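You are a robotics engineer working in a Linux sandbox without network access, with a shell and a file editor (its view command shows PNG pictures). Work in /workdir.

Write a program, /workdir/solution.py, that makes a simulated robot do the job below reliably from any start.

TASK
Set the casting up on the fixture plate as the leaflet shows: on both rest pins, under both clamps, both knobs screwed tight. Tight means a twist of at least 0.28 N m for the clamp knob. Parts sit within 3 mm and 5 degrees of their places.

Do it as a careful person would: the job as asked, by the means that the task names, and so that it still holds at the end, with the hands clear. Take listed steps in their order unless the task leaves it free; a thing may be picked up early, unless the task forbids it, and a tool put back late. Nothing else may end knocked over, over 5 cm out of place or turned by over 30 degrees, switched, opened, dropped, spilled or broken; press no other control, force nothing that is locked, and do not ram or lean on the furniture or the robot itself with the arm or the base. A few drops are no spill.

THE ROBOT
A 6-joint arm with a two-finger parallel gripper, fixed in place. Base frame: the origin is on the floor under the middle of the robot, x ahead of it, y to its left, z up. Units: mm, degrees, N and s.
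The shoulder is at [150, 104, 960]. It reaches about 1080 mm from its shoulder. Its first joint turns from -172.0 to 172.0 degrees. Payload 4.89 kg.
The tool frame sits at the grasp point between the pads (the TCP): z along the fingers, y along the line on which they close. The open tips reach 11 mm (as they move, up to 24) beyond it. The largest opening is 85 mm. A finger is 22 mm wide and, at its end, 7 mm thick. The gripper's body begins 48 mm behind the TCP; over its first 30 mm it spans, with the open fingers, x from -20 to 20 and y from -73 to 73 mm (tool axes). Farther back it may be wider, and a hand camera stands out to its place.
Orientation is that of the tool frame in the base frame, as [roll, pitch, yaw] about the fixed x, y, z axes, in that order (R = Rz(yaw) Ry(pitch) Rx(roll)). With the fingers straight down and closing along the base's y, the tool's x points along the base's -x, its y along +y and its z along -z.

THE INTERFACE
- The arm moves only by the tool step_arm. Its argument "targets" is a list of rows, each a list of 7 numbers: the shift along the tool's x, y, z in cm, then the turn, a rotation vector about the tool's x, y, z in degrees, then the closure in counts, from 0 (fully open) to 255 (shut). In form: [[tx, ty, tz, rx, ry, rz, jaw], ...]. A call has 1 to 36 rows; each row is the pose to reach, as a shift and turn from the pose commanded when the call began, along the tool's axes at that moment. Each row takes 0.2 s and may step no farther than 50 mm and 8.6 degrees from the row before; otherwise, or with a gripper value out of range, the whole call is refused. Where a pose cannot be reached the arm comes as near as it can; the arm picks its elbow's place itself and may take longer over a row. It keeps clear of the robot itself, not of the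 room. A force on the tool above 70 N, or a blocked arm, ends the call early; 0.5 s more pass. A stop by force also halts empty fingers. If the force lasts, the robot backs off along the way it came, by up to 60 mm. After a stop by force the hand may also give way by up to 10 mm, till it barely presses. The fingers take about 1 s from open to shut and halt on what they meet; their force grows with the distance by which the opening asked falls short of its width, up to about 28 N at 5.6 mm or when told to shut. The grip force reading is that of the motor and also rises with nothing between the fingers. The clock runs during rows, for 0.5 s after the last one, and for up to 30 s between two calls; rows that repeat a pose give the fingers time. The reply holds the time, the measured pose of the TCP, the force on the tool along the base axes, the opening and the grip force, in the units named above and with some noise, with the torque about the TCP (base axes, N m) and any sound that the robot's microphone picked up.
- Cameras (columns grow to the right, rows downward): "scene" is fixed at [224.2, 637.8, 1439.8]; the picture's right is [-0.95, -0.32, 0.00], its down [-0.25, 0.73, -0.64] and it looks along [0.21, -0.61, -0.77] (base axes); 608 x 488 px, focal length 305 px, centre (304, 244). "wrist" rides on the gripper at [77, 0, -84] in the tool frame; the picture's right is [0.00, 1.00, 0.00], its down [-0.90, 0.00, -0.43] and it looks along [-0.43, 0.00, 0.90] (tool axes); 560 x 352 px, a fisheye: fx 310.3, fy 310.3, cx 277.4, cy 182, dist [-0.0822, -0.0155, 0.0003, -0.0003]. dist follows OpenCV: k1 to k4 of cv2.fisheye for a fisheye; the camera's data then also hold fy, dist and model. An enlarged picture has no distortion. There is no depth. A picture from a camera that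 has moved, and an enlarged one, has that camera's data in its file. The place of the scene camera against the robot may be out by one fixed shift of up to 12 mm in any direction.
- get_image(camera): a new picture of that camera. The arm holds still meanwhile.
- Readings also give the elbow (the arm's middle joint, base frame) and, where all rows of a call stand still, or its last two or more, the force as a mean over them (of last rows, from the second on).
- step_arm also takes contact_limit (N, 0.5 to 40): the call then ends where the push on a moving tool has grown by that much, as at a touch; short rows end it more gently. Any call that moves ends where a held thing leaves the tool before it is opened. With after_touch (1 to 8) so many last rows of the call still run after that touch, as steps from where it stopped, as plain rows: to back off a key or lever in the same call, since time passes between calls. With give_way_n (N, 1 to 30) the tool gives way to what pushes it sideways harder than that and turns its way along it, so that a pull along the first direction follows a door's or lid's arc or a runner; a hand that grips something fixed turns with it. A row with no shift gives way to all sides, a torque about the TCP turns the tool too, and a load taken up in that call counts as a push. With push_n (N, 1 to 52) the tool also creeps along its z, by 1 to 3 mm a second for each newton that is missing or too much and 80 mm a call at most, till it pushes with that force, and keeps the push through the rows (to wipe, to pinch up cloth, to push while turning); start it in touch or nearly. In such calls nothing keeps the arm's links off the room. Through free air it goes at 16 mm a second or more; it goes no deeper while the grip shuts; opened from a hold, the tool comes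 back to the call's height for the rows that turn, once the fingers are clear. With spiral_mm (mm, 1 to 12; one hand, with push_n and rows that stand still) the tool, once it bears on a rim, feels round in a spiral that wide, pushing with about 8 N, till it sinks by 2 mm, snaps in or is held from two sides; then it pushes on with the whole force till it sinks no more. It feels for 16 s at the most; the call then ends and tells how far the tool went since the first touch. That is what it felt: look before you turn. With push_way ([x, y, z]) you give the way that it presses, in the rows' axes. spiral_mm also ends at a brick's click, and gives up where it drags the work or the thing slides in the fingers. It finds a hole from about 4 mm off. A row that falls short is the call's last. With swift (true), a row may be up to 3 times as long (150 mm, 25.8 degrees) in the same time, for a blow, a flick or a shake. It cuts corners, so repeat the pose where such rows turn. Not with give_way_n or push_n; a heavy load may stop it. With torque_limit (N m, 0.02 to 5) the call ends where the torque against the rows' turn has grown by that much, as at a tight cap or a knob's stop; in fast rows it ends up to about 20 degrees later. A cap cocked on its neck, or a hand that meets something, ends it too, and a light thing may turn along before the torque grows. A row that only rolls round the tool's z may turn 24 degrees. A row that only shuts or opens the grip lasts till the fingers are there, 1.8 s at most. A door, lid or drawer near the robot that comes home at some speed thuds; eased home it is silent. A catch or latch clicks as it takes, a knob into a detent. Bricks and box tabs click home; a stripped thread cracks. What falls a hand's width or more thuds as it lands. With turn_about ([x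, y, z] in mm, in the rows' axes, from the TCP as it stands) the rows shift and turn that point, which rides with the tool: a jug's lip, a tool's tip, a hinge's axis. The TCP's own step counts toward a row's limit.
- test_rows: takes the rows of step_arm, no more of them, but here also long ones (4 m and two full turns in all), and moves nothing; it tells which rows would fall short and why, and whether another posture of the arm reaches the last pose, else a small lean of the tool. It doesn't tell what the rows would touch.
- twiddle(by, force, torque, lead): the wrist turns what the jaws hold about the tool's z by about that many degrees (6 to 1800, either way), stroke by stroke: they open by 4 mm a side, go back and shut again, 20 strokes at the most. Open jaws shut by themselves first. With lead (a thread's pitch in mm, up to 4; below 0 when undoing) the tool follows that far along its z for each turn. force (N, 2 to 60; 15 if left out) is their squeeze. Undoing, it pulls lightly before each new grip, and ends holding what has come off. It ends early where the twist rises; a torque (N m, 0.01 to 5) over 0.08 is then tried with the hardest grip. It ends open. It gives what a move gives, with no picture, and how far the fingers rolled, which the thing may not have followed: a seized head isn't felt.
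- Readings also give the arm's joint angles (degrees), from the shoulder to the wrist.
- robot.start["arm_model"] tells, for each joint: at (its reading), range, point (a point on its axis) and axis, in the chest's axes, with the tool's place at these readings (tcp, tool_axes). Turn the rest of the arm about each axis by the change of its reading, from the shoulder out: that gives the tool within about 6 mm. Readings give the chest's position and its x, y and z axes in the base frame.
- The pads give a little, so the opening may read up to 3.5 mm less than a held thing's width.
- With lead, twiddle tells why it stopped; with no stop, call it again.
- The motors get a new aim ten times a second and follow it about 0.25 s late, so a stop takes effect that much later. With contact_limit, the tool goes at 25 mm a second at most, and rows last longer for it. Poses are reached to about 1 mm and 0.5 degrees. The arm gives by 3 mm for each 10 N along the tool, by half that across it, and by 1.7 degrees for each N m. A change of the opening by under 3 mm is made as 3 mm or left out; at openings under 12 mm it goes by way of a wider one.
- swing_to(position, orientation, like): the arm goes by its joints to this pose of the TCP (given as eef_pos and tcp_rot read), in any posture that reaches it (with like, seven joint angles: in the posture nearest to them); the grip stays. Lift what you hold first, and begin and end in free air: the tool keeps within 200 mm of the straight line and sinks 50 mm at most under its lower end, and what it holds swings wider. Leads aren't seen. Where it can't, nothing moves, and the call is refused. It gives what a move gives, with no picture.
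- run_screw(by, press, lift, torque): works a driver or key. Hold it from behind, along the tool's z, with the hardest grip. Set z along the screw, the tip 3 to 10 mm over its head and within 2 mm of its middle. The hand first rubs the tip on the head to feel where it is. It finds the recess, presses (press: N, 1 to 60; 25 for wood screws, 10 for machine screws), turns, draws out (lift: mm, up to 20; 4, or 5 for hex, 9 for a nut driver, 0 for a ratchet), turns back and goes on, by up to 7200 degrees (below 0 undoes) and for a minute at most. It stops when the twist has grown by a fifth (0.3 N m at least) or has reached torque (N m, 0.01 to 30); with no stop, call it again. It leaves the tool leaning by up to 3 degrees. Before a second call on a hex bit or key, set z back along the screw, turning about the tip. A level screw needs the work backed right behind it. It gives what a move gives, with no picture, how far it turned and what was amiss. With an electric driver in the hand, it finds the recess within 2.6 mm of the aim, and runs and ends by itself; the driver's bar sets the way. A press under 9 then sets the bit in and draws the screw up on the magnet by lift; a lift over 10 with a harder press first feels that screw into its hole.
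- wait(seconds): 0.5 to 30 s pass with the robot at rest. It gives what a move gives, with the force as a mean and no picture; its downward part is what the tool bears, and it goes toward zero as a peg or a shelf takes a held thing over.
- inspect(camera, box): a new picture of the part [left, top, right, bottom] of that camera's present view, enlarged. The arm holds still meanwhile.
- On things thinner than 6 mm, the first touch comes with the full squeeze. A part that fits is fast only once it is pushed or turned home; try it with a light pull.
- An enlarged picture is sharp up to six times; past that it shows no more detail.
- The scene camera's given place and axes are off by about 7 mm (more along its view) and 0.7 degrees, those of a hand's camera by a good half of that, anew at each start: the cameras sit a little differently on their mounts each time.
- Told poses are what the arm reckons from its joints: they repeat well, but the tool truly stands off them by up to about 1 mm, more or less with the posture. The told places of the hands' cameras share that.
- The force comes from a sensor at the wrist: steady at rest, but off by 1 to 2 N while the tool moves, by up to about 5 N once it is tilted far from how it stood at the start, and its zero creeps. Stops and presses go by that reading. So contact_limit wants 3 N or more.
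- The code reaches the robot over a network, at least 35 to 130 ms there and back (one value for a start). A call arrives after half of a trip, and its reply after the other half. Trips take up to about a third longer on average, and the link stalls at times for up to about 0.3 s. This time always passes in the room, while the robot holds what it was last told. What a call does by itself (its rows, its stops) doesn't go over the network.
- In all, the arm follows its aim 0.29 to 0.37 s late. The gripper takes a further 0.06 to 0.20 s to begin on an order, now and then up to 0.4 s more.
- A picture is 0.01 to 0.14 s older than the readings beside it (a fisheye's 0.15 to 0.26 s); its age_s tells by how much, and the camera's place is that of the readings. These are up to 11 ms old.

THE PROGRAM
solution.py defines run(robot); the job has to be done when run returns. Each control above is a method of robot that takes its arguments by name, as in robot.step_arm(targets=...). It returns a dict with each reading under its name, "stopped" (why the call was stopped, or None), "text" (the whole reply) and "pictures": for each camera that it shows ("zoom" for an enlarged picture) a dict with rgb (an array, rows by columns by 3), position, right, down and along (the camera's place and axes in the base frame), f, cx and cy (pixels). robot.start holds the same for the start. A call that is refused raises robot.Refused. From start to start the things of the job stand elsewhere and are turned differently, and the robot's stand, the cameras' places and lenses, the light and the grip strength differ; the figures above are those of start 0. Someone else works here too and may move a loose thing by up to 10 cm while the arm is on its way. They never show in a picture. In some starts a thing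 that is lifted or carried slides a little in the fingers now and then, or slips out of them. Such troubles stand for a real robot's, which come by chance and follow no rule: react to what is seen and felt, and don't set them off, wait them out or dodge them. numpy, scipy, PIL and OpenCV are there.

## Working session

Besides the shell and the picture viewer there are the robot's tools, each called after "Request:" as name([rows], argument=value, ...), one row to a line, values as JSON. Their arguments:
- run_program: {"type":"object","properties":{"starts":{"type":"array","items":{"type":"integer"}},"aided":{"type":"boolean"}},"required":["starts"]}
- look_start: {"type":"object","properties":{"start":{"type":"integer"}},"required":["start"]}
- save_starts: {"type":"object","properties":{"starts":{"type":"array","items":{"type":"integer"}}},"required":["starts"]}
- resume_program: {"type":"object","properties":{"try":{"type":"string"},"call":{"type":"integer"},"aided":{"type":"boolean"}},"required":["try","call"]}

Start 0 reads:
time: 0.0
eef_pos: [416.9, -131.8, 1009.2]
tcp_rot: [-179.9, 0.0, -179.9]
contact_force: [0.0, 0.0, 0.0]
torque: [0.0, 0.0, 0.0]
grip_width: 85.1
finger_force: 0.1
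joint angles: [-40.8, -16.1, 0.0, 123.5, 107.5, 90.1, -40.9]
elbow: [-25.0, 83.0, 1368.1]
chest position: [0.1, -0.2, 960.1]
chest axes: [[1.0, 0.0, 0.0], [0.0, 1.0, 0.0], [0.0, 0.0, 1.0]]
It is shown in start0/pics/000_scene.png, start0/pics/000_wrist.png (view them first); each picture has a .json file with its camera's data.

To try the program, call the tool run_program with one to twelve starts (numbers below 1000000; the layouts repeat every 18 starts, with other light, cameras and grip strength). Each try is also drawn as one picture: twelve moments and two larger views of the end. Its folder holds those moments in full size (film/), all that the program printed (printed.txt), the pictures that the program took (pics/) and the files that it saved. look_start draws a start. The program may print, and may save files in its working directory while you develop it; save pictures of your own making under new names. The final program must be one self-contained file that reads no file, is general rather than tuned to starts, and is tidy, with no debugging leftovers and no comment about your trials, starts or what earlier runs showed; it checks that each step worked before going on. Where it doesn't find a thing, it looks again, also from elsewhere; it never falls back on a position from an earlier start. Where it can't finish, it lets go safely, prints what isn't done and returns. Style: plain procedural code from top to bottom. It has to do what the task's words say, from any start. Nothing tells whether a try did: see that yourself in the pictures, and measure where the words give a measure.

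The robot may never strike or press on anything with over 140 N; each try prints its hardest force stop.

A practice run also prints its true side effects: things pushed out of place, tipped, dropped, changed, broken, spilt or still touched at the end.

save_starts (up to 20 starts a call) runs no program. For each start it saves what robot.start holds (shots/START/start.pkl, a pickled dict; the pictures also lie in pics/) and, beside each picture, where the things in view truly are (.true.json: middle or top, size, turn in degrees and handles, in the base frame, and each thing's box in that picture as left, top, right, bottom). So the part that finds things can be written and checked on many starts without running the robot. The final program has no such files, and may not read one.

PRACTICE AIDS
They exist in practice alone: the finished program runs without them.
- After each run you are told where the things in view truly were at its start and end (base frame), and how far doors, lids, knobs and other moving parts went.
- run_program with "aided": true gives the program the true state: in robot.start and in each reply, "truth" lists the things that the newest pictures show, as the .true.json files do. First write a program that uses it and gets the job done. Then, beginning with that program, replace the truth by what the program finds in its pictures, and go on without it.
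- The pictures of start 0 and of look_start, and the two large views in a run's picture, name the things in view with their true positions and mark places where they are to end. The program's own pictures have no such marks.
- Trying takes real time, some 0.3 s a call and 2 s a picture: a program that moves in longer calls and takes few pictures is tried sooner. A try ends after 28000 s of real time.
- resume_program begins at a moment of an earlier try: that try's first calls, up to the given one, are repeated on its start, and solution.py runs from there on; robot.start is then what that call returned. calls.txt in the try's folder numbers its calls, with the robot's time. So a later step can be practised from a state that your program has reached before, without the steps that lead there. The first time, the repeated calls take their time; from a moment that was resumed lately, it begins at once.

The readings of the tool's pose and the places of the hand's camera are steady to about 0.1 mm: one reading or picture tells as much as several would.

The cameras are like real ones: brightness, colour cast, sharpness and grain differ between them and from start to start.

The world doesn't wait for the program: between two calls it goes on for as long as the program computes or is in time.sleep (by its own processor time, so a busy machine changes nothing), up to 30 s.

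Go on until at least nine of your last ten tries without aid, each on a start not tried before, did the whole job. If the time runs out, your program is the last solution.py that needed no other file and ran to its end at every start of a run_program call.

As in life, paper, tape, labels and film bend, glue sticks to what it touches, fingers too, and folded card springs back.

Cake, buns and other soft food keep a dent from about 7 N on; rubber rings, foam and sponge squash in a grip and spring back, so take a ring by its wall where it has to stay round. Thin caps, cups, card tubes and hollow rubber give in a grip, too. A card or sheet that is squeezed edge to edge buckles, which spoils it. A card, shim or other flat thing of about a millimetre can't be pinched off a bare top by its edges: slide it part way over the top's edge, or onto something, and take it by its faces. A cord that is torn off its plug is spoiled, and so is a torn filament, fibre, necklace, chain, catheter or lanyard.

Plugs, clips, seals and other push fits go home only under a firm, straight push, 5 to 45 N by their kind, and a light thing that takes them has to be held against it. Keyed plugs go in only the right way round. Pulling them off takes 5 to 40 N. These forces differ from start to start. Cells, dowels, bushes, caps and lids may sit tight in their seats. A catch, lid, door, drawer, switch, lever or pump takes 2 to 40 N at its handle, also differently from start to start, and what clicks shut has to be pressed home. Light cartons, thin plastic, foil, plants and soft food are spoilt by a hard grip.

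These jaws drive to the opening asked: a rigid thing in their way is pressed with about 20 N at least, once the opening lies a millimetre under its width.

```bash
cd /workdir; ls -laR . | head -50; cat start0/pics/*.json
```

```text
.:
total 16
drwxr-xr-x  4 agent agent 4096 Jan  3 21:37 .
drwxr-xr-x 22 root  root  4096 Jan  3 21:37 ..
drwxr-xr-x  2 agent agent 4096 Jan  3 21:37 pics
drwxr-xr-x  3 agent agent 4096 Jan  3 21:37 start0

./pics:
total 8
drwxr-xr-x 2 agent agent 4096 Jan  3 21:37 .
drwxr-xr-x 4 agent agent 4096 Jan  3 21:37 ..

./start0:
total 12
drwxr-xr-x 3 agent agent 4096 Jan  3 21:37 .
drwxr-xr-x 4 agent agent 4096 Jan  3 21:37 ..
drwxr-xr-x 2 agent agent 4096 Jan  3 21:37 pics

./start0/pics:
total 724
drwxr-xr-x 2 agent agent   4096 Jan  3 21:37 .
drwxr-xr-x 3 agent agent   4096 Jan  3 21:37 ..
-rw-r--r-- 1 agent agent    197 Jan  1  1970 000_scene.json
-rw-r--r-- 1 agent agent 435961 Jan  1  1970 000_scene.png
-rw-r--r-- 1 agent agent    271 Jan  1  1970 000_wrist.json
-rw-r--r-- 1 agent agent 284882 Jan  1  1970 000_wrist.png
{"position": [224.2, 637.8, 1439.8], "right": [-0.9468, -0.3218, 0.0], "down": [-0.2465, 0.7254, -0.6427], "along": [0.2068, -0.6085, -0.7661], "f": 305.3, "cx": 304.0, "cy": 244.0, "age_s": 0.034}{"position": [338.5, -131.9, 1093.1], "right": [-0.002, 1.0, -0.0022], "down": [0.9024, 0.0027, 0.431], "along": [0.431, -0.0011, -0.9024], "f": 310.3, "cx": 277.4, "cy": 182.0, "fy": 310.3, "dist": [-0.0822, -0.0155, 0.0003, -0.0003], "model": "fisheye", "age_s": 0.176}
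```

View /workdir/start0/pics/000_scene.png

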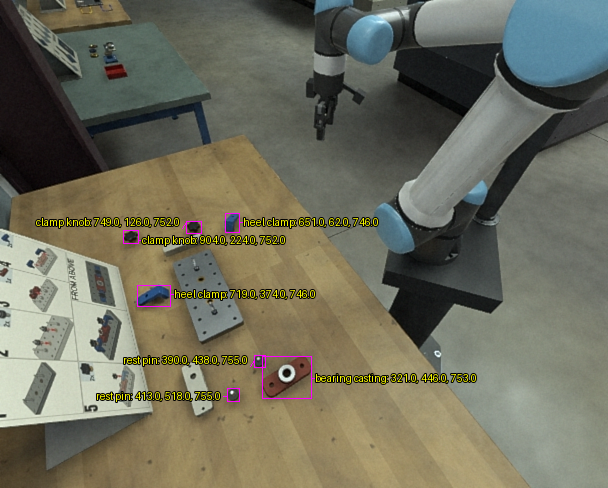

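View /workdir/start0/pics/000_wrist.png

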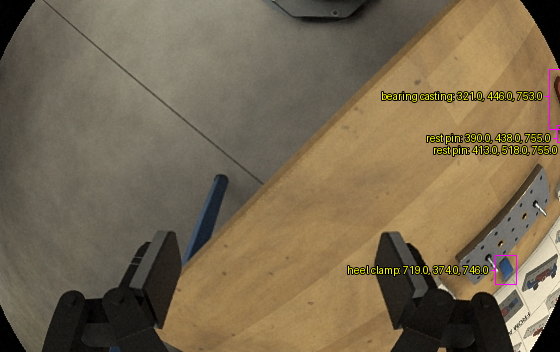

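Request:
save_starts(starts=[0,1,2,3,4,5,6,7,8,9,10,11,12,13,14,15,16,17])

```text
shots/0: start.pkl, pics/000_scene.true.json, pics/000_wrist.true.json
shots/1: start.pkl, pics/000_scene.true.json, pics/000_wrist.true.json
shots/2: start.pkl, pics/000_scene.true.json, pics/000_wrist.true.json
shots/3: start.pkl, pics/000_scene.true.json, pics/000_wrist.true.json
shots/4: start.pkl, pics/000_scene.true.json, pics/000_wrist.true.json
shots/5: start.pkl, pics/000_scene.true.json, pics/000_wrist.true.json
shots/6: start.pkl, pics/000_scene.true.json, pics/000_wrist.true.json
shots/7: start.pkl, pics/000_scene.true.json, pics/000_wrist.true.json
shots/8: start.pkl, pics/000_scene.true.json, pics/000_wrist.true.json
shots/9: start.pkl, pics/000_scene.true.json, pics/000_wrist.true.json
shots/10: start.pkl, pics/000_scene.true.json, pics/000_wrist.true.json
shots/11: start.pkl, pics/000_scene.true.json, pics/000_wrist.true.json
shots/12: start.pkl, pics/000_scene.true.json, pics/000_wrist.true.json
shots/13: start.pkl, pics/000_scene.true.json, pics/000_wrist.true.json
shots/14: start.pkl, pics/000_scene.true.json, pics/000_wrist.true.json
shots/15: start.pkl, pics/000_scene.true.json, pics/000_wrist.true.json
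shots/16: start.pkl, pics/000_scene.true.json, pics/000_wrist.true.json
shots/17: start.pkl, pics/000_scene.true.json, pics/000_wrist.true.json
```

Request:
look_start(start=1)

```text
time: 0.0
eef_pos: [421.1, 214.7, 1082.0]
tcp_rot: [179.9, 0.2, 180.0]
contact_force: [0.0, 0.0, 0.0]
torque: [0.0, 0.0, 0.0]
grip_width: 85.3
finger_force: 0.0
joint angles: [12.1, -12.4, 0.0, 109.9, 97.7, 90.0, 12.1]
elbow: [-31.1, -12.0, 1375.1]
chest position: [-0.1, -0.1, 959.9]
chest axes: [[1.0, 0.0, 0.0], [0.0, 1.0, 0.0], [0.0, 0.0, 1.0]]
pictures: runs/002_start1/pics/000_scene.png, runs/002_start1/pics/000_wrist.png
```

```bash
cd /workdir; cat shots/0/pics/000_scene.true.json; echo; cat shots/0/pics/000_wrist.true.json; python3 -c "
import pickle
d=pickle.load(open('shots/0/start.pkl','rb'))
for k,v in d.items():
    if k=='pictures':
        for c,p in v.items(): print(c,{a:(b if a!='rgb' else b.shape) for a,b in p.items()})
    else: print(k,repr(v))
"; nproc; free -g; python3 -c "import cv2,scipy,numpy,sys;print(cv2.__version__,scipy.__version__,numpy.__version__,sys.version)"; pip list 2>/dev/null
```

```text
{"time_s": 0.0, "things": [{"name": "bearing casting", "centre": [321.0, 446.0, 753.0], "size": [112.0, 42.0, 30.0], "yaw": 50.0, "tilt": 0, "foot_top_z": [738.0, 768.0], "box": [262, 356, 311, 398]}, {"name": "rest pin", "centre": [413.0, 518.0, 755.0], "size": [24.0, 24.0, 34.0], "yaw": 55.0, "tilt": 0, "foot_top_z": [738.0, 772.0], "box": [227, 388, 239, 401]}, {"name": "heel clamp", "centre": [651.0, 62.0, 746.0], "size": [70.0, 26.0, 37.0], "yaw": 101.0, "tilt": 23, "foot_top_z": [715.0, 777.0], "box": [225, 213, 239, 232]}, {"name": "rest pin", "centre": [390.0, 438.0, 755.0], "size": [24.0, 24.0, 34.0], "yaw": 42.0, "tilt": 0, "foot_top_z": [738.0, 772.0], "box":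 [254, 355, 265, 367]}, {"name": "heel clamp", "centre": [719.0, 374.0, 746.0], "size": [70.0, 26.0, 37.0], "yaw": -140.0, "tilt": 23, "foot_top_z": [715.0, 777.0], "box": [137, 285, 170, 306]}, {"name": "clamp knob", "centre": [904.0, 224.0, 752.0], "size": [39.0, 36.0, 27.0], "yaw": -121.0, "tilt": 0, "foot_top_z": [738.0, 765.0], "box": [123, 230, 138, 243]}, {"name": "clamp knob", "centre": [749.0, 126.0, 752.0], "size": [39.0, 36.0, 27.0], "yaw": -95.0, "tilt": 0, "foot_top_z": [738.0, 765.0], "box": [186, 221, 201, 233]}]}
{"time_s": 0.0, "things": [{"name": "bearing casting", "centre": [321.0, 446.0, 753.0], "size": [112.0, 42.0, 30.0], "yaw": 50.0, "tilt": 0, "foot_top_z": [738.0, 768.0], "box": [549, 69, 577, 129]}, {"name": "rest pin", "centre": [413.0, 518.0, 755.0], "size": [24.0, 24.0, 34.0], "yaw": 55.0, "tilt": 0, "foot_top_z": [738.0, 772.0], "box": [568, 140, 577, 155]}, {"name": "heel clamp", "centre": [651.0, 62.0, 746.0], "size": [70.0, 26.0, 37.0], "yaw": 101.0, "tilt": 23, "foot_top_z": [715.0, 777.0]}, {"name": "rest pin", "centre": [390.0, 438.0, 755.0], "size": [24.0, 24.0, 34.0], "yaw": 42.0, "tilt": 0, "foot_top_z": [738.0, 772.0], "box": [557, 125, 568, 142]}, {"name": "heel clamp", "centre": [719.0, 374.0, 746.0], "size": [70.0, 26.0, 37.0], "yaw": -140.0, "tilt": 23, "foot_top_z": [715.0, 777.0], "box": [495, 255, 516, 284]}, {"name": "clamp knob", "centre": [904.0, 224.0, 752.0], "size": [39.0, 36.0, 27.0], "yaw": -121.0, "tilt": 0, "foot_top_z": [738.0, 765.0]}, {"name": "clamp knob", "centre": [749.0, 126.0, 752.0], "size": [39.0, 36.0, 27.0], "yaw": -95.0, "tilt": 0, "foot_top_z": [738.0, 765.0]}]}stopped None
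text 'time: 0.0\neef_pos: [416.9, -131.8, 1009.2]\ntcp_rot: [-179.9, 0.0, -179.9]\ncontact_force: [0.0, 0.0, 0.0]\ntorque: [0.0, 0.0, 0.0]\ngrip_width: 85.1\nfinger_force: 0.1\njoint angles: [-40.8, -16.1, 0.0, 123.5, 107.5, 90.1, -40.9]\nelbow: [-25.0, 83.0, 1368.1]\nchest position: [0.1, -0.2, 960.1]\nchest axes: [[1.0, 0.0, 0.0], [0.0, 1.0, 0.0], [0.0, 0.0, 1.0]]'
time 0.0
eef_pos [416.9, -131.8, 1009.2]
tcp_rot [-179.9, 0.0, -179.9]
contact_force [0.0, 0.0, 0.0]
torque [0.0, 0.0, 0.0]
grip_width 85.1
finger_force 0.1
joint angles [-40.8, -16.1, 0.0, 123.5, 107.5, 90.1, -40.9]
elbow [-25.0, 83.0, 1368.1]
chest position [0.1, -0.2, 960.1]
chest axes [[1.0, 0.0, 0.0], [0.0, 1.0, 0.0], [0.0, 0.0, 1.0]]
scene {'position': array([ 224.2,  637.8, 1439.8]), 'right': array([-0.9468, -0.3218,  0.    ]), 'down': array([-0.2465,  0.7254, -0.6427]), 'along': array([ 0.2068, -0.6085, -0.7661]), 'f': 305.3, 'cx': 304.0, 'cy': 244.0, 'age_s': 0.034, 'rgb': (488, 608, 3)}
wrist {'position': array([ 338.5, -131.9, 1093.1]), 'right': array([-0.002 ,  1.    , -0.0022]), 'down': array([0.9024, 0.0027, 0.431 ]), 'along': array([ 0.431 , -0.0011, -0.9024]), 'f': 310.3, 'cx': 277.4, 'cy': 182.0, 'fy': 310.3, 'dist': array([-0.0822, -0.0155,  0.0003, -0.0003]), 'model': 'fisheye', 'age_s': 0.176, 'rgb': (352, 560, 3)}
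arm_model {'at': [-40.83, -16.15, 0.0, 123.54, 107.5, 90.07, -40.89], 'range': [[-170.0, 170.0], [-95.0, 112.0], [0.0, 0.0], [2.0, 164.0], [-66.0, 273.0], [-170.0, 170.0], [-175.0, 175.0]], 'point': [[60.0, 0.0, 0.0], [150.2, 104.4, 0.0], [150.2, 104.4, 0.0], [-24.8, 82.6, 408.2], [258.2, -162.0, 291.0], [341.2, -65.9, 291.0], [416.9, -131.5, 191.2]], 'axis': [[0.0, 0.0, 1.0], [0.6538, 0.7567, 0.0], [0.0, 0.0, 0.0], [0.6538, 0.7567, 0.0], [-0.6538, -0.7567, 0.0], [-0.7567, 0.6538, -0.0017], [0.0004, -0.0021, -1.0]], 'slides': [False, False, False, False, False, False, False], 'tcp': [417.0, -131.8, 49.1], 'tool_axes': [[-1.0, -0.0011, -0.0004], [-0.0011, 1.0, -0.0021], [0.0004, -0.0021, -1.0]]}
2
               total        used        free      shared  buff/cache   available
Mem:               3           0           3           0           0           3
Swap:              0           0           0
4.12.0 1.16.1 2.3.5 3.13.15 (main, Aug  5 2026, 12:25:43) [GCC 15.3.0]
```

View /workdir/runs/002_start1/pics/000_scene.png

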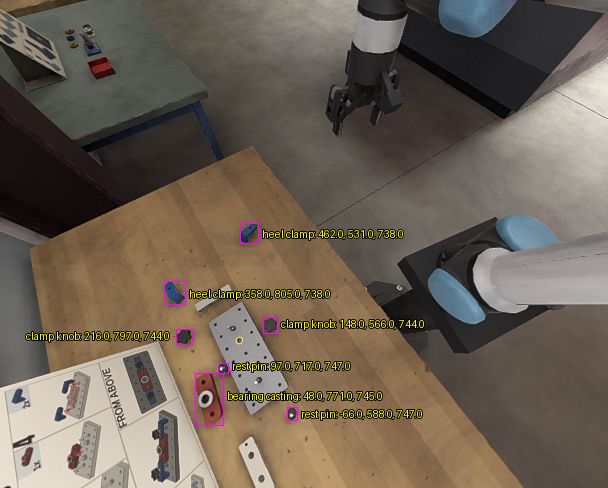

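View /workdir/runs/002_start1/pics/000_wrist.png

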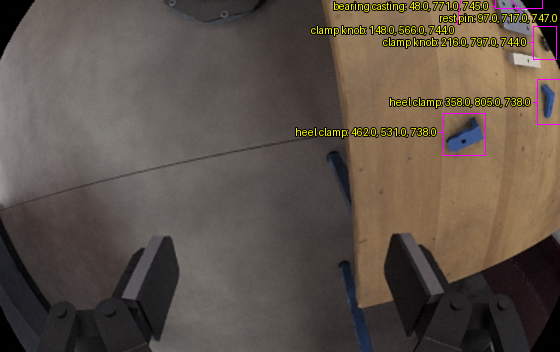

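```bash
cd /workdir; mkdir -p dev; cat > dev/mont.py <<'E'
import pickle,json,numpy as np,cv2
from PIL import Image
for g in range(3):
    ims=[]
    for s in range(g*6,g*6+6):
        d=pickle.load(open(f'shots/{s}/start.pkl','rb'))
        im=d['pictures']['scene']['rgb'].copy()
        cv2.putText(im,str(s),(10,30),0,1,(255,255,0),2)
        ims.append(im)
        print(s,d['eef_pos'],d['tcp_rot'],d['joint angles'],d['chest position'],d['pictures']['scene']['position'],d['pictures']['scene']['along'],d['pictures']['scene']['f'],im.shape)
        for t in json.load(open(f'shots/{s}/pics/000_scene.true.json'))['things']:
            print('    ',t['name'],t['centre'],t['size'],t['yaw'],t['tilt'],t['foot_top_z'])
    Image.fromarray(np.vstack([np.hstack(ims[:3]),np.hstack(ims[3:])])).save(f'dev/m{g}.png')
E
python3 dev/mont.py
```

```text
0 [416.9, -131.8, 1009.2] [-179.9, 0.0, -179.9] [-40.8, -16.1, 0.0, 123.5, 107.5, 90.1, -40.9] [0.1, -0.2, 960.1] [ 224.2  637.8 1439.8] [ 0.2068 -0.6085 -0.7661] 305.3 (488, 608, 3)
     bearing casting [321.0, 446.0, 753.0] [112.0, 42.0, 30.0] 50.0 0 [738.0, 768.0]
     rest pin [413.0, 518.0, 755.0] [24.0, 24.0, 34.0] 55.0 0 [738.0, 772.0]
     heel clamp [651.0, 62.0, 746.0] [70.0, 26.0, 37.0] 101.0 23 [715.0, 777.0]
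     rest pin [390.0, 438.0, 755.0] [24.0, 24.0, 34.0] 42.0 0 [738.0, 772.0]
     heel clamp [719.0, 374.0, 746.0] [70.0, 26.0, 37.0] -140.0 23 [715.0, 777.0]
     clamp knob [904.0, 224.0, 752.0] [39.0, 36.0, 27.0] -121.0 0 [738.0, 765.0]
     clamp knob [749.0, 126.0, 752.0] [39.0, 36.0, 27.0] -95.0 0 [738.0, 765.0]
1 [421.1, 214.7, 1082.0] [179.9, 0.2, 180.0] [12.1, -12.4, 0.0, 109.9, 97.7, 90.0, 12.1] [-0.1, -0.1, 959.9] [  57.6  496.7 1428.8] [ 0.3783 -0.1637 -0.9111] 226.1 (488, 608, 3)
     bearing casting [48.0, 771.0, 745.0] [112.0, 42.0, 30.0] 4.0 0 [730.0, 760.0]
     rest pin [-66.0, 588.0, 747.0] [24.0, 24.0, 34.0] -163.0 0 [730.0, 764.0]
     heel clamp [358.0, 805.0, 738.0] [70.0, 26.0, 37.0] -158.0 23 [707.0, 769.0]
     rest pin [97.0, 717.0, 747.0] [24.0, 24.0, 34.0] 106.0 0 [730.0, 764.0]
     heel clamp [462.0, 531.0, 738.0] [70.0, 26.0, 37.0] 128.0 23 [707.0, 769.0]
     clamp knob [148.0, 566.0, 744.0] [39.0, 36.0, 27.0] -89.0 0 [730.0, 757.0]
     clamp knob [216.0, 797.0, 744.0] [39.0, 36.0, 27.0] -62.0 0 [730.0, 757.0]
2 [235.8, 417.9, 1060.1] [-180.0, 0.0, -180.0] [50.0, -6.8, 0.0, 108.6, 101.7, 90.0, 50.0] [-0.1, 0.1, 960.0] [ 224.1  640.  1286.2] [ 0.2068 -0.4944 -0.8443] 253.8 (488, 608, 3)
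     bearing casting [457.0, 628.0, 761.0] [112.0, 42.0, 30.0] -149.0 0 [746.0, 776.0]
     rest pin [478.0, 328.0, 763.0] [24.0, 24.0, 34.0] 161.0 0 [746.0, 780.0]
     heel clamp [743.0, 30.0, 754.0] [70.0, 26.0, 37.0] 68.0 23 [723.0, 785.0]
     rest pin [602.0, 436.0, 763.0] [24.0, 24.0, 34.0] 163.0 0 [746.0, 780.0]
     heel clamp [774.0, 321.0, 754.0] [70.0, 26.0, 37.0] 3.0 23 [723.0, 785.0]
     clamp knob [660.0, 117.0, 760.0] [39.0, 36.0, 27.0] 1.0 0 [746.0, 773.0]
     clamp knob [921.0, 112.0, 760.0] [39.0, 36.0, 27.0] 169.0 0 [746.0, 773.0]
3 [-87.4, 486.0, 1025.3] [-180.0, 0.0, -179.9] [91.6, 2.1, 0.0, 105.3, 107.4, 90.0, 91.5] [-0.1, -0.1, 959.9] [ 393.8  646.8 1444.3] [-0.3091 -0.1617 -0.9372] 226.2 (488, 608, 3)
     bearing casting [60.0, 608.0, 761.0] [112.0, 42.0, 30.0] -128.0 0 [746.0, 776.0]
     rest pin [131.0, 869.0, 763.0] [24.0, 24.0, 34.0] -116.0 0 [746.0, 780.0]
     heel clamp [395.0, 354.0, 754.0] [70.0, 26.0, 37.0] 60.0 23 [723.0, 785.0]
     rest pin [451.0, 674.0, 763.0] [24.0, 24.0, 34.0] -101.0 0 [746.0, 780.0]
     heel clamp [480.0, 455.0, 754.0] [70.0, 26.0, 37.0] -84.0 23 [723.0, 785.0]
     clamp knob [143.0, 584.0, 760.0] [39.0, 36.0, 27.0] -90.0 0 [746.0, 773.0]
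     clamp knob [328.0, 709.0, 760.0] [39.0, 36.0, 27.0] -141.0 0 [746.0, 773.0]
4 [41.0, 509.6, 1103.6] [180.0, 0.0, -180.0] [76.9, 0.3, 0.0, 95.5, 95.8, 90.0, 76.9] [0.0, 0.1, 959.9] [ 221.1 -481.  1452.5] [ 0.0567  0.9422 -0.3303] 281.8 (488, 608, 3)
     bearing casting [294.0, 765.0, 757.0] [112.0, 42.0, 30.0] 124.0 0 [742.0, 772.0]
     rest pin [327.0, 500.0, 759.0] [24.0, 24.0, 34.0] -51.0 0 [742.0, 776.0]
     heel clamp [794.0, 457.0, 750.0] [70.0, 26.0, 37.0] -105.0 23 [719.0, 781.0]
     rest pin [585.0, 475.0, 754.0] [24.0, 24.0, 34.0] -17.0 127 [733.0, 776.0]
     heel clamp [684.0, 363.0, 761.0] [70.0, 26.0, 37.0] 3.0 0 [742.0, 779.0]
     clamp knob [627.0, 443.0, 756.0] [39.0, 36.0, 27.0] -1.0 0 [742.0, 769.0]
     clamp knob [519.0, 526.0, 756.0] [39.0, 36.0, 27.0] -119.0 0 [742.0, 769.0]
5 [523.0, 200.3, 1061.7] [180.0, -0.1, 180.0] [8.0, 0.4, 0.0, 101.5, 101.8, 90.0, 8.0] [0.1, 0.0, 960.0] [  51.9  640.1 1439.8] [ 0.0963 -0.4873 -0.8679] 231.8 (488, 608, 3)
     bearing casting [-11.0, 544.0, 755.0] [112.0, 42.0, 30.0] -88.0 0 [740.0, 770.0]
     rest pin [-23.0, 679.0, 757.0] [24.0, 24.0, 34.0] 138.0 0 [740.0, 774.0]
     heel clamp [500.0, 607.0, 748.0] [70.0, 26.0, 37.0] 57.0 23 [717.0, 779.0]
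     rest pin [290.0, 477.0, 757.0] [24.0, 24.0, 34.0] -1.0 0 [740.0, 774.0]
     heel clamp [512.0, 709.0, 748.0] [70.0, 26.0, 37.0] 56.0 23 [717.0, 779.0]
     clamp knob [408.0, 459.0, 754.0] [39.0, 36.0, 27.0] 167.0 0 [740.0, 767.0]
     clamp knob [288.0, 533.0, 754.0] [39.0, 36.0, 27.0] -77.0 0 [740.0, 767.0]
6 [559.4, -35.5, 1095.2] [-180.0, 0.0, -180.0] [-19.6, -0.9, 0.0, 97.9, 97.0, 90.0, -19.7] [0.0, -0.0, 959.9] [  52.7 -483.6 1442.8] [ 0.1371  0.811  -0.5688] 234.4 (488, 608, 3)
     bearing casting [421.0, 579.0, 752.0] [112.0, 42.0, 30.0] 98.0 0 [737.0, 767.0]
     rest pin [522.0, 604.0, 754.0] [24.0, 24.0, 34.0] -151.0 0 [737.0, 771.0]
     heel clamp [633.0, 398.0, 754.0] [70.0, 26.0, 37.0] 84.0 5 [732.0, 775.0]
     rest pin [498.0, 389.0, 754.0] [24.0, 24.0, 34.0] -1.0 0 [737.0, 771.0]
     heel clamp [851.0, 35.0, 745.0] [70.0, 26.0, 37.0] 46.0 23 [714.0, 776.0]
     clamp knob [874.0, 226.0, 751.0] [39.0, 36.0, 27.0] 147.0 0 [737.0, 764.0]
     clamp knob [813.0, 91.0, 751.0] [39.0, 36.0, 27.0] 141.0 0 [737.0, 764.0]
7 [337.6, 314.1, 1071.2] [180.0, 0.0, 180.0] [29.9, -12.2, 0.0, 111.3, 99.0, 90.0, 29.9] [-0.0, 0.1, 960.1] [ 211.2 -482.3 1445.2] [-0.4377  0.8773 -0.1968] 233.3 (488, 608, 3)
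     bearing casting [39.0, 635.0, 747.0] [112.0, 42.0, 30.0] -177.0 0 [732.0, 762.0]
     rest pin [76.0, 761.0, 749.0] [24.0, 24.0, 34.0] -41.0 0 [732.0, 766.0]
     heel clamp [557.0, 481.0, 740.0] [70.0, 26.0, 37.0] -2.0 23 [709.0, 771.0]
     rest pin [107.0, 485.0, 749.0] [24.0, 24.0, 34.0] 23.0 0 [732.0, 766.0]
     heel clamp [574.0, 622.0, 751.0] [70.0, 26.0, 37.0] -26.0 0 [732.0, 769.0]
     clamp knob [262.0, 728.0, 746.0] [39.0, 36.0, 27.0] 50.0 0 [732.0, 759.0]
     clamp knob [387.0, 741.0, 746.0] [39.0, 36.0, 27.0] -91.0 0 [732.0, 759.0]
8 [335.4, 446.4, 1028.7] [-180.0, 0.0, -179.9] [43.5, 4.3, 0.0, 102.5, 106.8, 90.0, 43.4] [0.0, 0.2, 960.0] [  53.   506.8 1443.8] [ 0.1477  0.3337 -0.9311] 229.4 (488, 608, 3)
     bearing casting [66.0, 735.0, 761.0] [112.0, 42.0, 30.0] -170.0 0 [746.0, 776.0]
     rest pin [-146.0, 798.0, 763.0] [24.0, 24.0, 34.0] -83.0 0 [746.0, 780.0]
     heel clamp [310.0, 438.0, 753.0] [70.0, 26.0, 37.0] 97.0 23 [723.0, 784.0]
     rest pin [205.0, 498.0, 763.0] [24.0, 24.0, 34.0] 113.0 0 [746.0, 780.0]
     heel clamp [414.0, 642.0, 753.0] [70.0, 26.0, 37.0] -134.0 23 [723.0, 784.0]
     clamp knob [264.0, 736.0, 759.0] [39.0, 36.0, 27.0] 162.0 0 [746.0, 773.0]
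     clamp knob [194.0, 770.0, 759.0] [39.0, 36.0, 27.0] 87.0 0 [746.0, 773.0]
9 [69.2, -529.6, 1060.3] [180.0, 0.0, 179.9] [-103.7, 3.9, 0.0, 98.1, 102.1, 90.0, -103.6] [-0.1, -0.1, 960.1] [  58.4 -643.7 1279.8] [ 0.4176  0.3089 -0.8545] 275.5 (488, 608, 3)
     bearing casting [619.0, -339.0, 755.0] [112.0, 42.0, 30.0] -72.0 0 [740.0, 770.0]
     rest pin [644.0, -535.0, 757.0] [24.0, 24.0, 34.0] 62.0 0 [740.0, 774.0]
     heel clamp [385.0, -670.0, 759.0] [70.0, 26.0, 37.0] 23.0 0 [740.0, 777.0]
     rest pin [580.0, -488.0, 757.0] [24.0, 24.0, 34.0] -96.0 0 [740.0, 774.0]
     heel clamp [335.0, -830.0, 748.0] [70.0, 26.0, 37.0] -173.0 23 [717.0, 779.0]
     clamp knob [515.0, -598.0, 754.0] [39.0, 36.0, 27.0] 69.0 0 [740.0, 767.0]
     clamp knob [308.0, -711.0, 754.0] [39.0, 36.0, 27.0] 48.0 0 [740.0, 767.0]
10 [529.1, 314.5, 1073.9] [180.0, 0.1, -179.9] [20.1, 8.3, 0.0, 91.2, 99.6, 90.0, 20.1] [0.1, 0.1, 959.8] [  60.   644.7 1278.8] [ 0.4984 -0.2618 -0.8265] 203.8 (488, 608, 3)
     bearing casting [28.0, 612.0, 753.0] [112.0, 42.0, 30.0] 163.0 0 [738.0, 769.0]
     rest pin [260.0, 783.0, 755.0] [24.0, 24.0, 34.0] -95.0 0 [738.0, 772.0]
     heel clamp [644.0, 836.0, 746.0] [70.0, 26.0, 37.0] 178.0 23 [715.0, 777.0]
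     rest pin [369.0, 729.0, 751.0] [24.0, 24.0, 34.0] 115.0 63 [730.0, 771.0]
     heel clamp [493.0, 680.0, 755.0] [70.0, 26.0, 37.0] 46.0 5 [733.0, 776.0]
     clamp knob [396.0, 790.0, 752.0] [39.0, 36.0, 27.0] 3.0 0 [738.0, 765.0]
     clamp knob [496.0, 582.0, 752.0] [39.0, 36.0, 27.0] 105.0 0 [738.0, 765.0]
11 [525.3, 194.6, 1088.6] [180.0, -0.1, -180.0] [7.3, -0.2, 0.0, 98.2, 97.9, 90.0, 7.3] [0.0, 0.0, 959.9] [ 407.9 -638.4 1451.5] [ 0.3914  0.5752 -0.7183] 228.3 (488, 608, 3)
     bearing casting [275.0, 468.0, 745.0] [112.0, 42.0, 30.0] 59.0 0 [730.0, 760.0]
     rest pin [535.0, 650.0, 747.0] [24.0, 24.0, 34.0] 119.0 0 [730.0, 764.0]
     heel clamp [838.0, 556.0, 738.0] [70.0, 26.0, 37.0] 160.0 23 [707.0, 769.0]
     heel clamp [410.0, 604.0, 746.0] [70.0, 26.0, 37.0] 93.0 5 [725.0, 768.0]
     clamp knob [712.0, 557.0, 743.0] [39.0, 36.0, 27.0] -49.0 0 [730.0, 757.0]
     clamp knob [603.0, 439.0, 743.0] [39.0, 36.0, 27.0] 161.0 0 [730.0, 757.0]
12 [522.3, 267.1, 1107.4] [-179.9, 0.1, 179.8] [15.5, 3.5, 0.0, 91.6, 95.2, 90.1, 15.8] [-0.0, -0.1, 959.9] [ 231.2  646.9 1447. ] [ 0.5538 -0.1566 -0.8178] 281.1 (488, 608, 3)
     bearing casting [445.0, 695.0, 761.0] [112.0, 42.0, 30.0] 171.0 0 [746.0, 777.0]
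     rest pin [474.0, 443.0, 763.0] [24.0, 24.0, 34.0] -172.0 0 [746.0, 780.0]
     heel clamp [413.0, 458.0, 754.0] [70.0, 26.0, 37.0] 119.0 23 [723.0, 785.0]
     rest pin [689.0, 648.0, 763.0] [24.0, 24.0, 34.0] -113.0 0 [746.0, 780.0]
     heel clamp [547.0, 239.0, 754.0] [70.0, 26.0, 37.0] 119.0 23 [723.0, 785.0]
     clamp knob [703.0, 495.0, 760.0] [39.0, 36.0, 27.0] -164.0 0 [746.0, 773.0]
     clamp knob [868.0, 307.0, 760.0] [39.0, 36.0, 27.0] -114.0 0 [746.0, 773.0]
13 [244.2, 362.4, 1085.8] [180.0, 0.0, -180.0] [43.8, -14.4, 0.0, 110.8, 96.4, 90.0, 43.8] [-0.0, 0.1, 960.2] [ 399.3  642.3 1436.2] [-0.0344 -0.3824 -0.9234] 263.1 (488, 608, 3)
     bearing casting [18.0, 622.0, 753.0] [112.0, 42.0, 30.0] 169.0 0 [738.0, 768.0]
     rest pin [71.0, 724.0, 755.0] [24.0, 24.0, 34.0] 122.0 0 [738.0, 772.0]
     heel clamp [211.0, 738.0, 754.0] [70.0, 26.0, 37.0] 51.0 5 [733.0, 776.0]
     rest pin [131.0, 543.0, 755.0] [24.0, 24.0, 34.0] -179.0 0 [738.0, 772.0]
     heel clamp [389.0, 766.0, 746.0] [70.0, 26.0, 37.0] 14.0 23 [715.0, 777.0]
     clamp knob [473.0, 528.0, 751.0] [39.0, 36.0, 27.0] -22.0 0 [738.0, 765.0]
     clamp knob [290.0, 767.0, 751.0] [39.0, 36.0, 27.0] -165.0 0 [738.0, 765.0]
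14 [315.3, 417.5, 1069.0] [-180.0, 0.0, -179.9] [42.7, -1.9, 0.0, 102.8, 100.9, 90.0, 42.6] [-0.0, -0.1, 960.1] [ 402.4  642.4 1442.6] [ 0.1198 -0.3737 -0.9198] 302.2 (488, 608, 3)
     bearing casting [333.0, 530.0, 759.0] [112.0, 42.0, 30.0] 115.0 0 [744.0, 774.0]
     rest pin [532.0, 391.0, 756.0] [24.0, 24.0, 34.0] -36.0 127 [735.0, 778.0]
     heel clamp [825.0, 303.0, 752.0] [70.0, 26.0, 37.0] 81.0 23 [721.0, 783.0]
     rest pin [487.0, 740.0, 761.0] [24.0, 24.0, 34.0] 142.0 0 [744.0, 778.0]
     heel clamp [735.0, 439.0, 761.0] [70.0, 26.0, 37.0] 50.0 5 [739.0, 782.0]
     clamp knob [772.0, 190.0, 758.0] [39.0, 36.0, 27.0] -81.0 0 [744.0, 771.0]
     clamp knob [640.0, 534.0, 758.0] [39.0, 36.0, 27.0] 82.0 0 [744.0, 771.0]
15 [260.5, 555.9, 1070.0] [180.0, 0.0, 180.0] [57.1, 12.1, 0.0, 87.3, 99.4, 90.0, 57.1] [0.1, -0.1, 960.0] [ 410.1 -482.9 1296. ] [ 0.4992  0.8486 -0.1753] 233.7 (488, 608, 3)
     bearing casting [357.0, 571.0, 757.0] [112.0, 42.0, 30.0] 126.0 0 [742.0, 773.0]
     rest pin [351.0, 452.0, 759.0] [24.0, 24.0, 34.0] -137.0 0 [742.0, 776.0]
     heel clamp [502.0, 282.0, 750.0] [70.0, 26.0, 37.0] -165.0 23 [719.0, 781.0]
     rest pin [468.0, 726.0, 759.0] [24.0, 24.0, 34.0] -58.0 0 [742.0, 776.0]
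     heel clamp [822.0, 290.0, 750.0] [70.0, 26.0, 37.0] -178.0 23 [719.0, 781.0]
     clamp knob [643.0, 557.0, 756.0] [39.0, 36.0, 27.0] 25.0 0 [742.0, 769.0]
     clamp knob [739.0, 520.0, 756.0] [39.0, 36.0, 27.0] 34.0 0 [742.0, 769.0]
16 [267.0, 422.9, 1007.6] [-180.0, 0.1, 180.0] [47.4, -2.3, 0.0, 112.4, 110.2, 90.0, 47.4] [-0.2, 0.1, 960.1] [ 398.6  642.4 1279. ] [-0.0676 -0.376  -0.9242] 259.8 (488, 608, 3)
     bearing casting [362.0, 572.0, 756.0] [112.0, 42.0, 30.0] 156.0 0 [741.0, 771.0]
     rest pin [465.0, 397.0, 758.0] [24.0, 24.0, 34.0] 2.0 0 [741.0, 775.0]
     heel clamp [691.0, 191.0, 757.0] [70.0, 26.0, 37.0] -61.0 5 [736.0, 779.0]
     rest pin [438.0, 309.0, 758.0] [24.0, 24.0, 34.0] -135.0 0 [741.0, 775.0]
     heel clamp [485.0, 172.0, 748.0] [70.0, 26.0, 37.0] 28.0 23 [718.0, 779.0]
     clamp knob [972.0, 173.0, 754.0] [39.0, 36.0, 27.0] 143.0 0 [741.0, 768.0]
     clamp knob [724.0, 334.0, 754.0] [39.0, 36.0, 27.0] 47.0 0 [741.0, 768.0]
17 [383.6, 458.0, 1048.9] [180.0, 0.0, -179.8] [40.9, 8.5, 0.0, 94.6, 103.1, 90.0, 40.8] [0.1, -0.0, 959.9] [ 397.3 -630.1 1302.4] [-0.1316  0.9873 -0.0892] 250.7 (488, 608, 3)
     bearing casting [266.0, 533.0, 762.0] [112.0, 42.0, 30.0] -48.0 0 [747.0, 777.0]
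     rest pin [443.0, 396.0, 764.0] [24.0, 24.0, 34.0] 20.0 0 [747.0, 781.0]
     heel clamp [775.0, 392.0, 755.0] [70.0, 26.0, 37.0] -117.0 23 [724.0, 786.0]
     rest pin [685.0, 477.0, 764.0] [24.0, 24.0, 34.0] -5.0 0 [747.0, 781.0]
     heel clamp [858.0, 263.0, 755.0] [70.0, 26.0, 37.0] 83.0 23 [724.0, 786.0]
     clamp knob [687.0, 185.0, 761.0] [39.0, 36.0, 27.0] -121.0 0 [747.0, 774.0]
     clamp knob [500.0, 210.0, 761.0] [39.0, 36.0, 27.0] 139.0 0 [747.0, 774.0]
     leaflet [735.0, 614.0, 880.0] [420.0, 193.0, 265.0] -35.0 0 [747.0, 1013.0]
```

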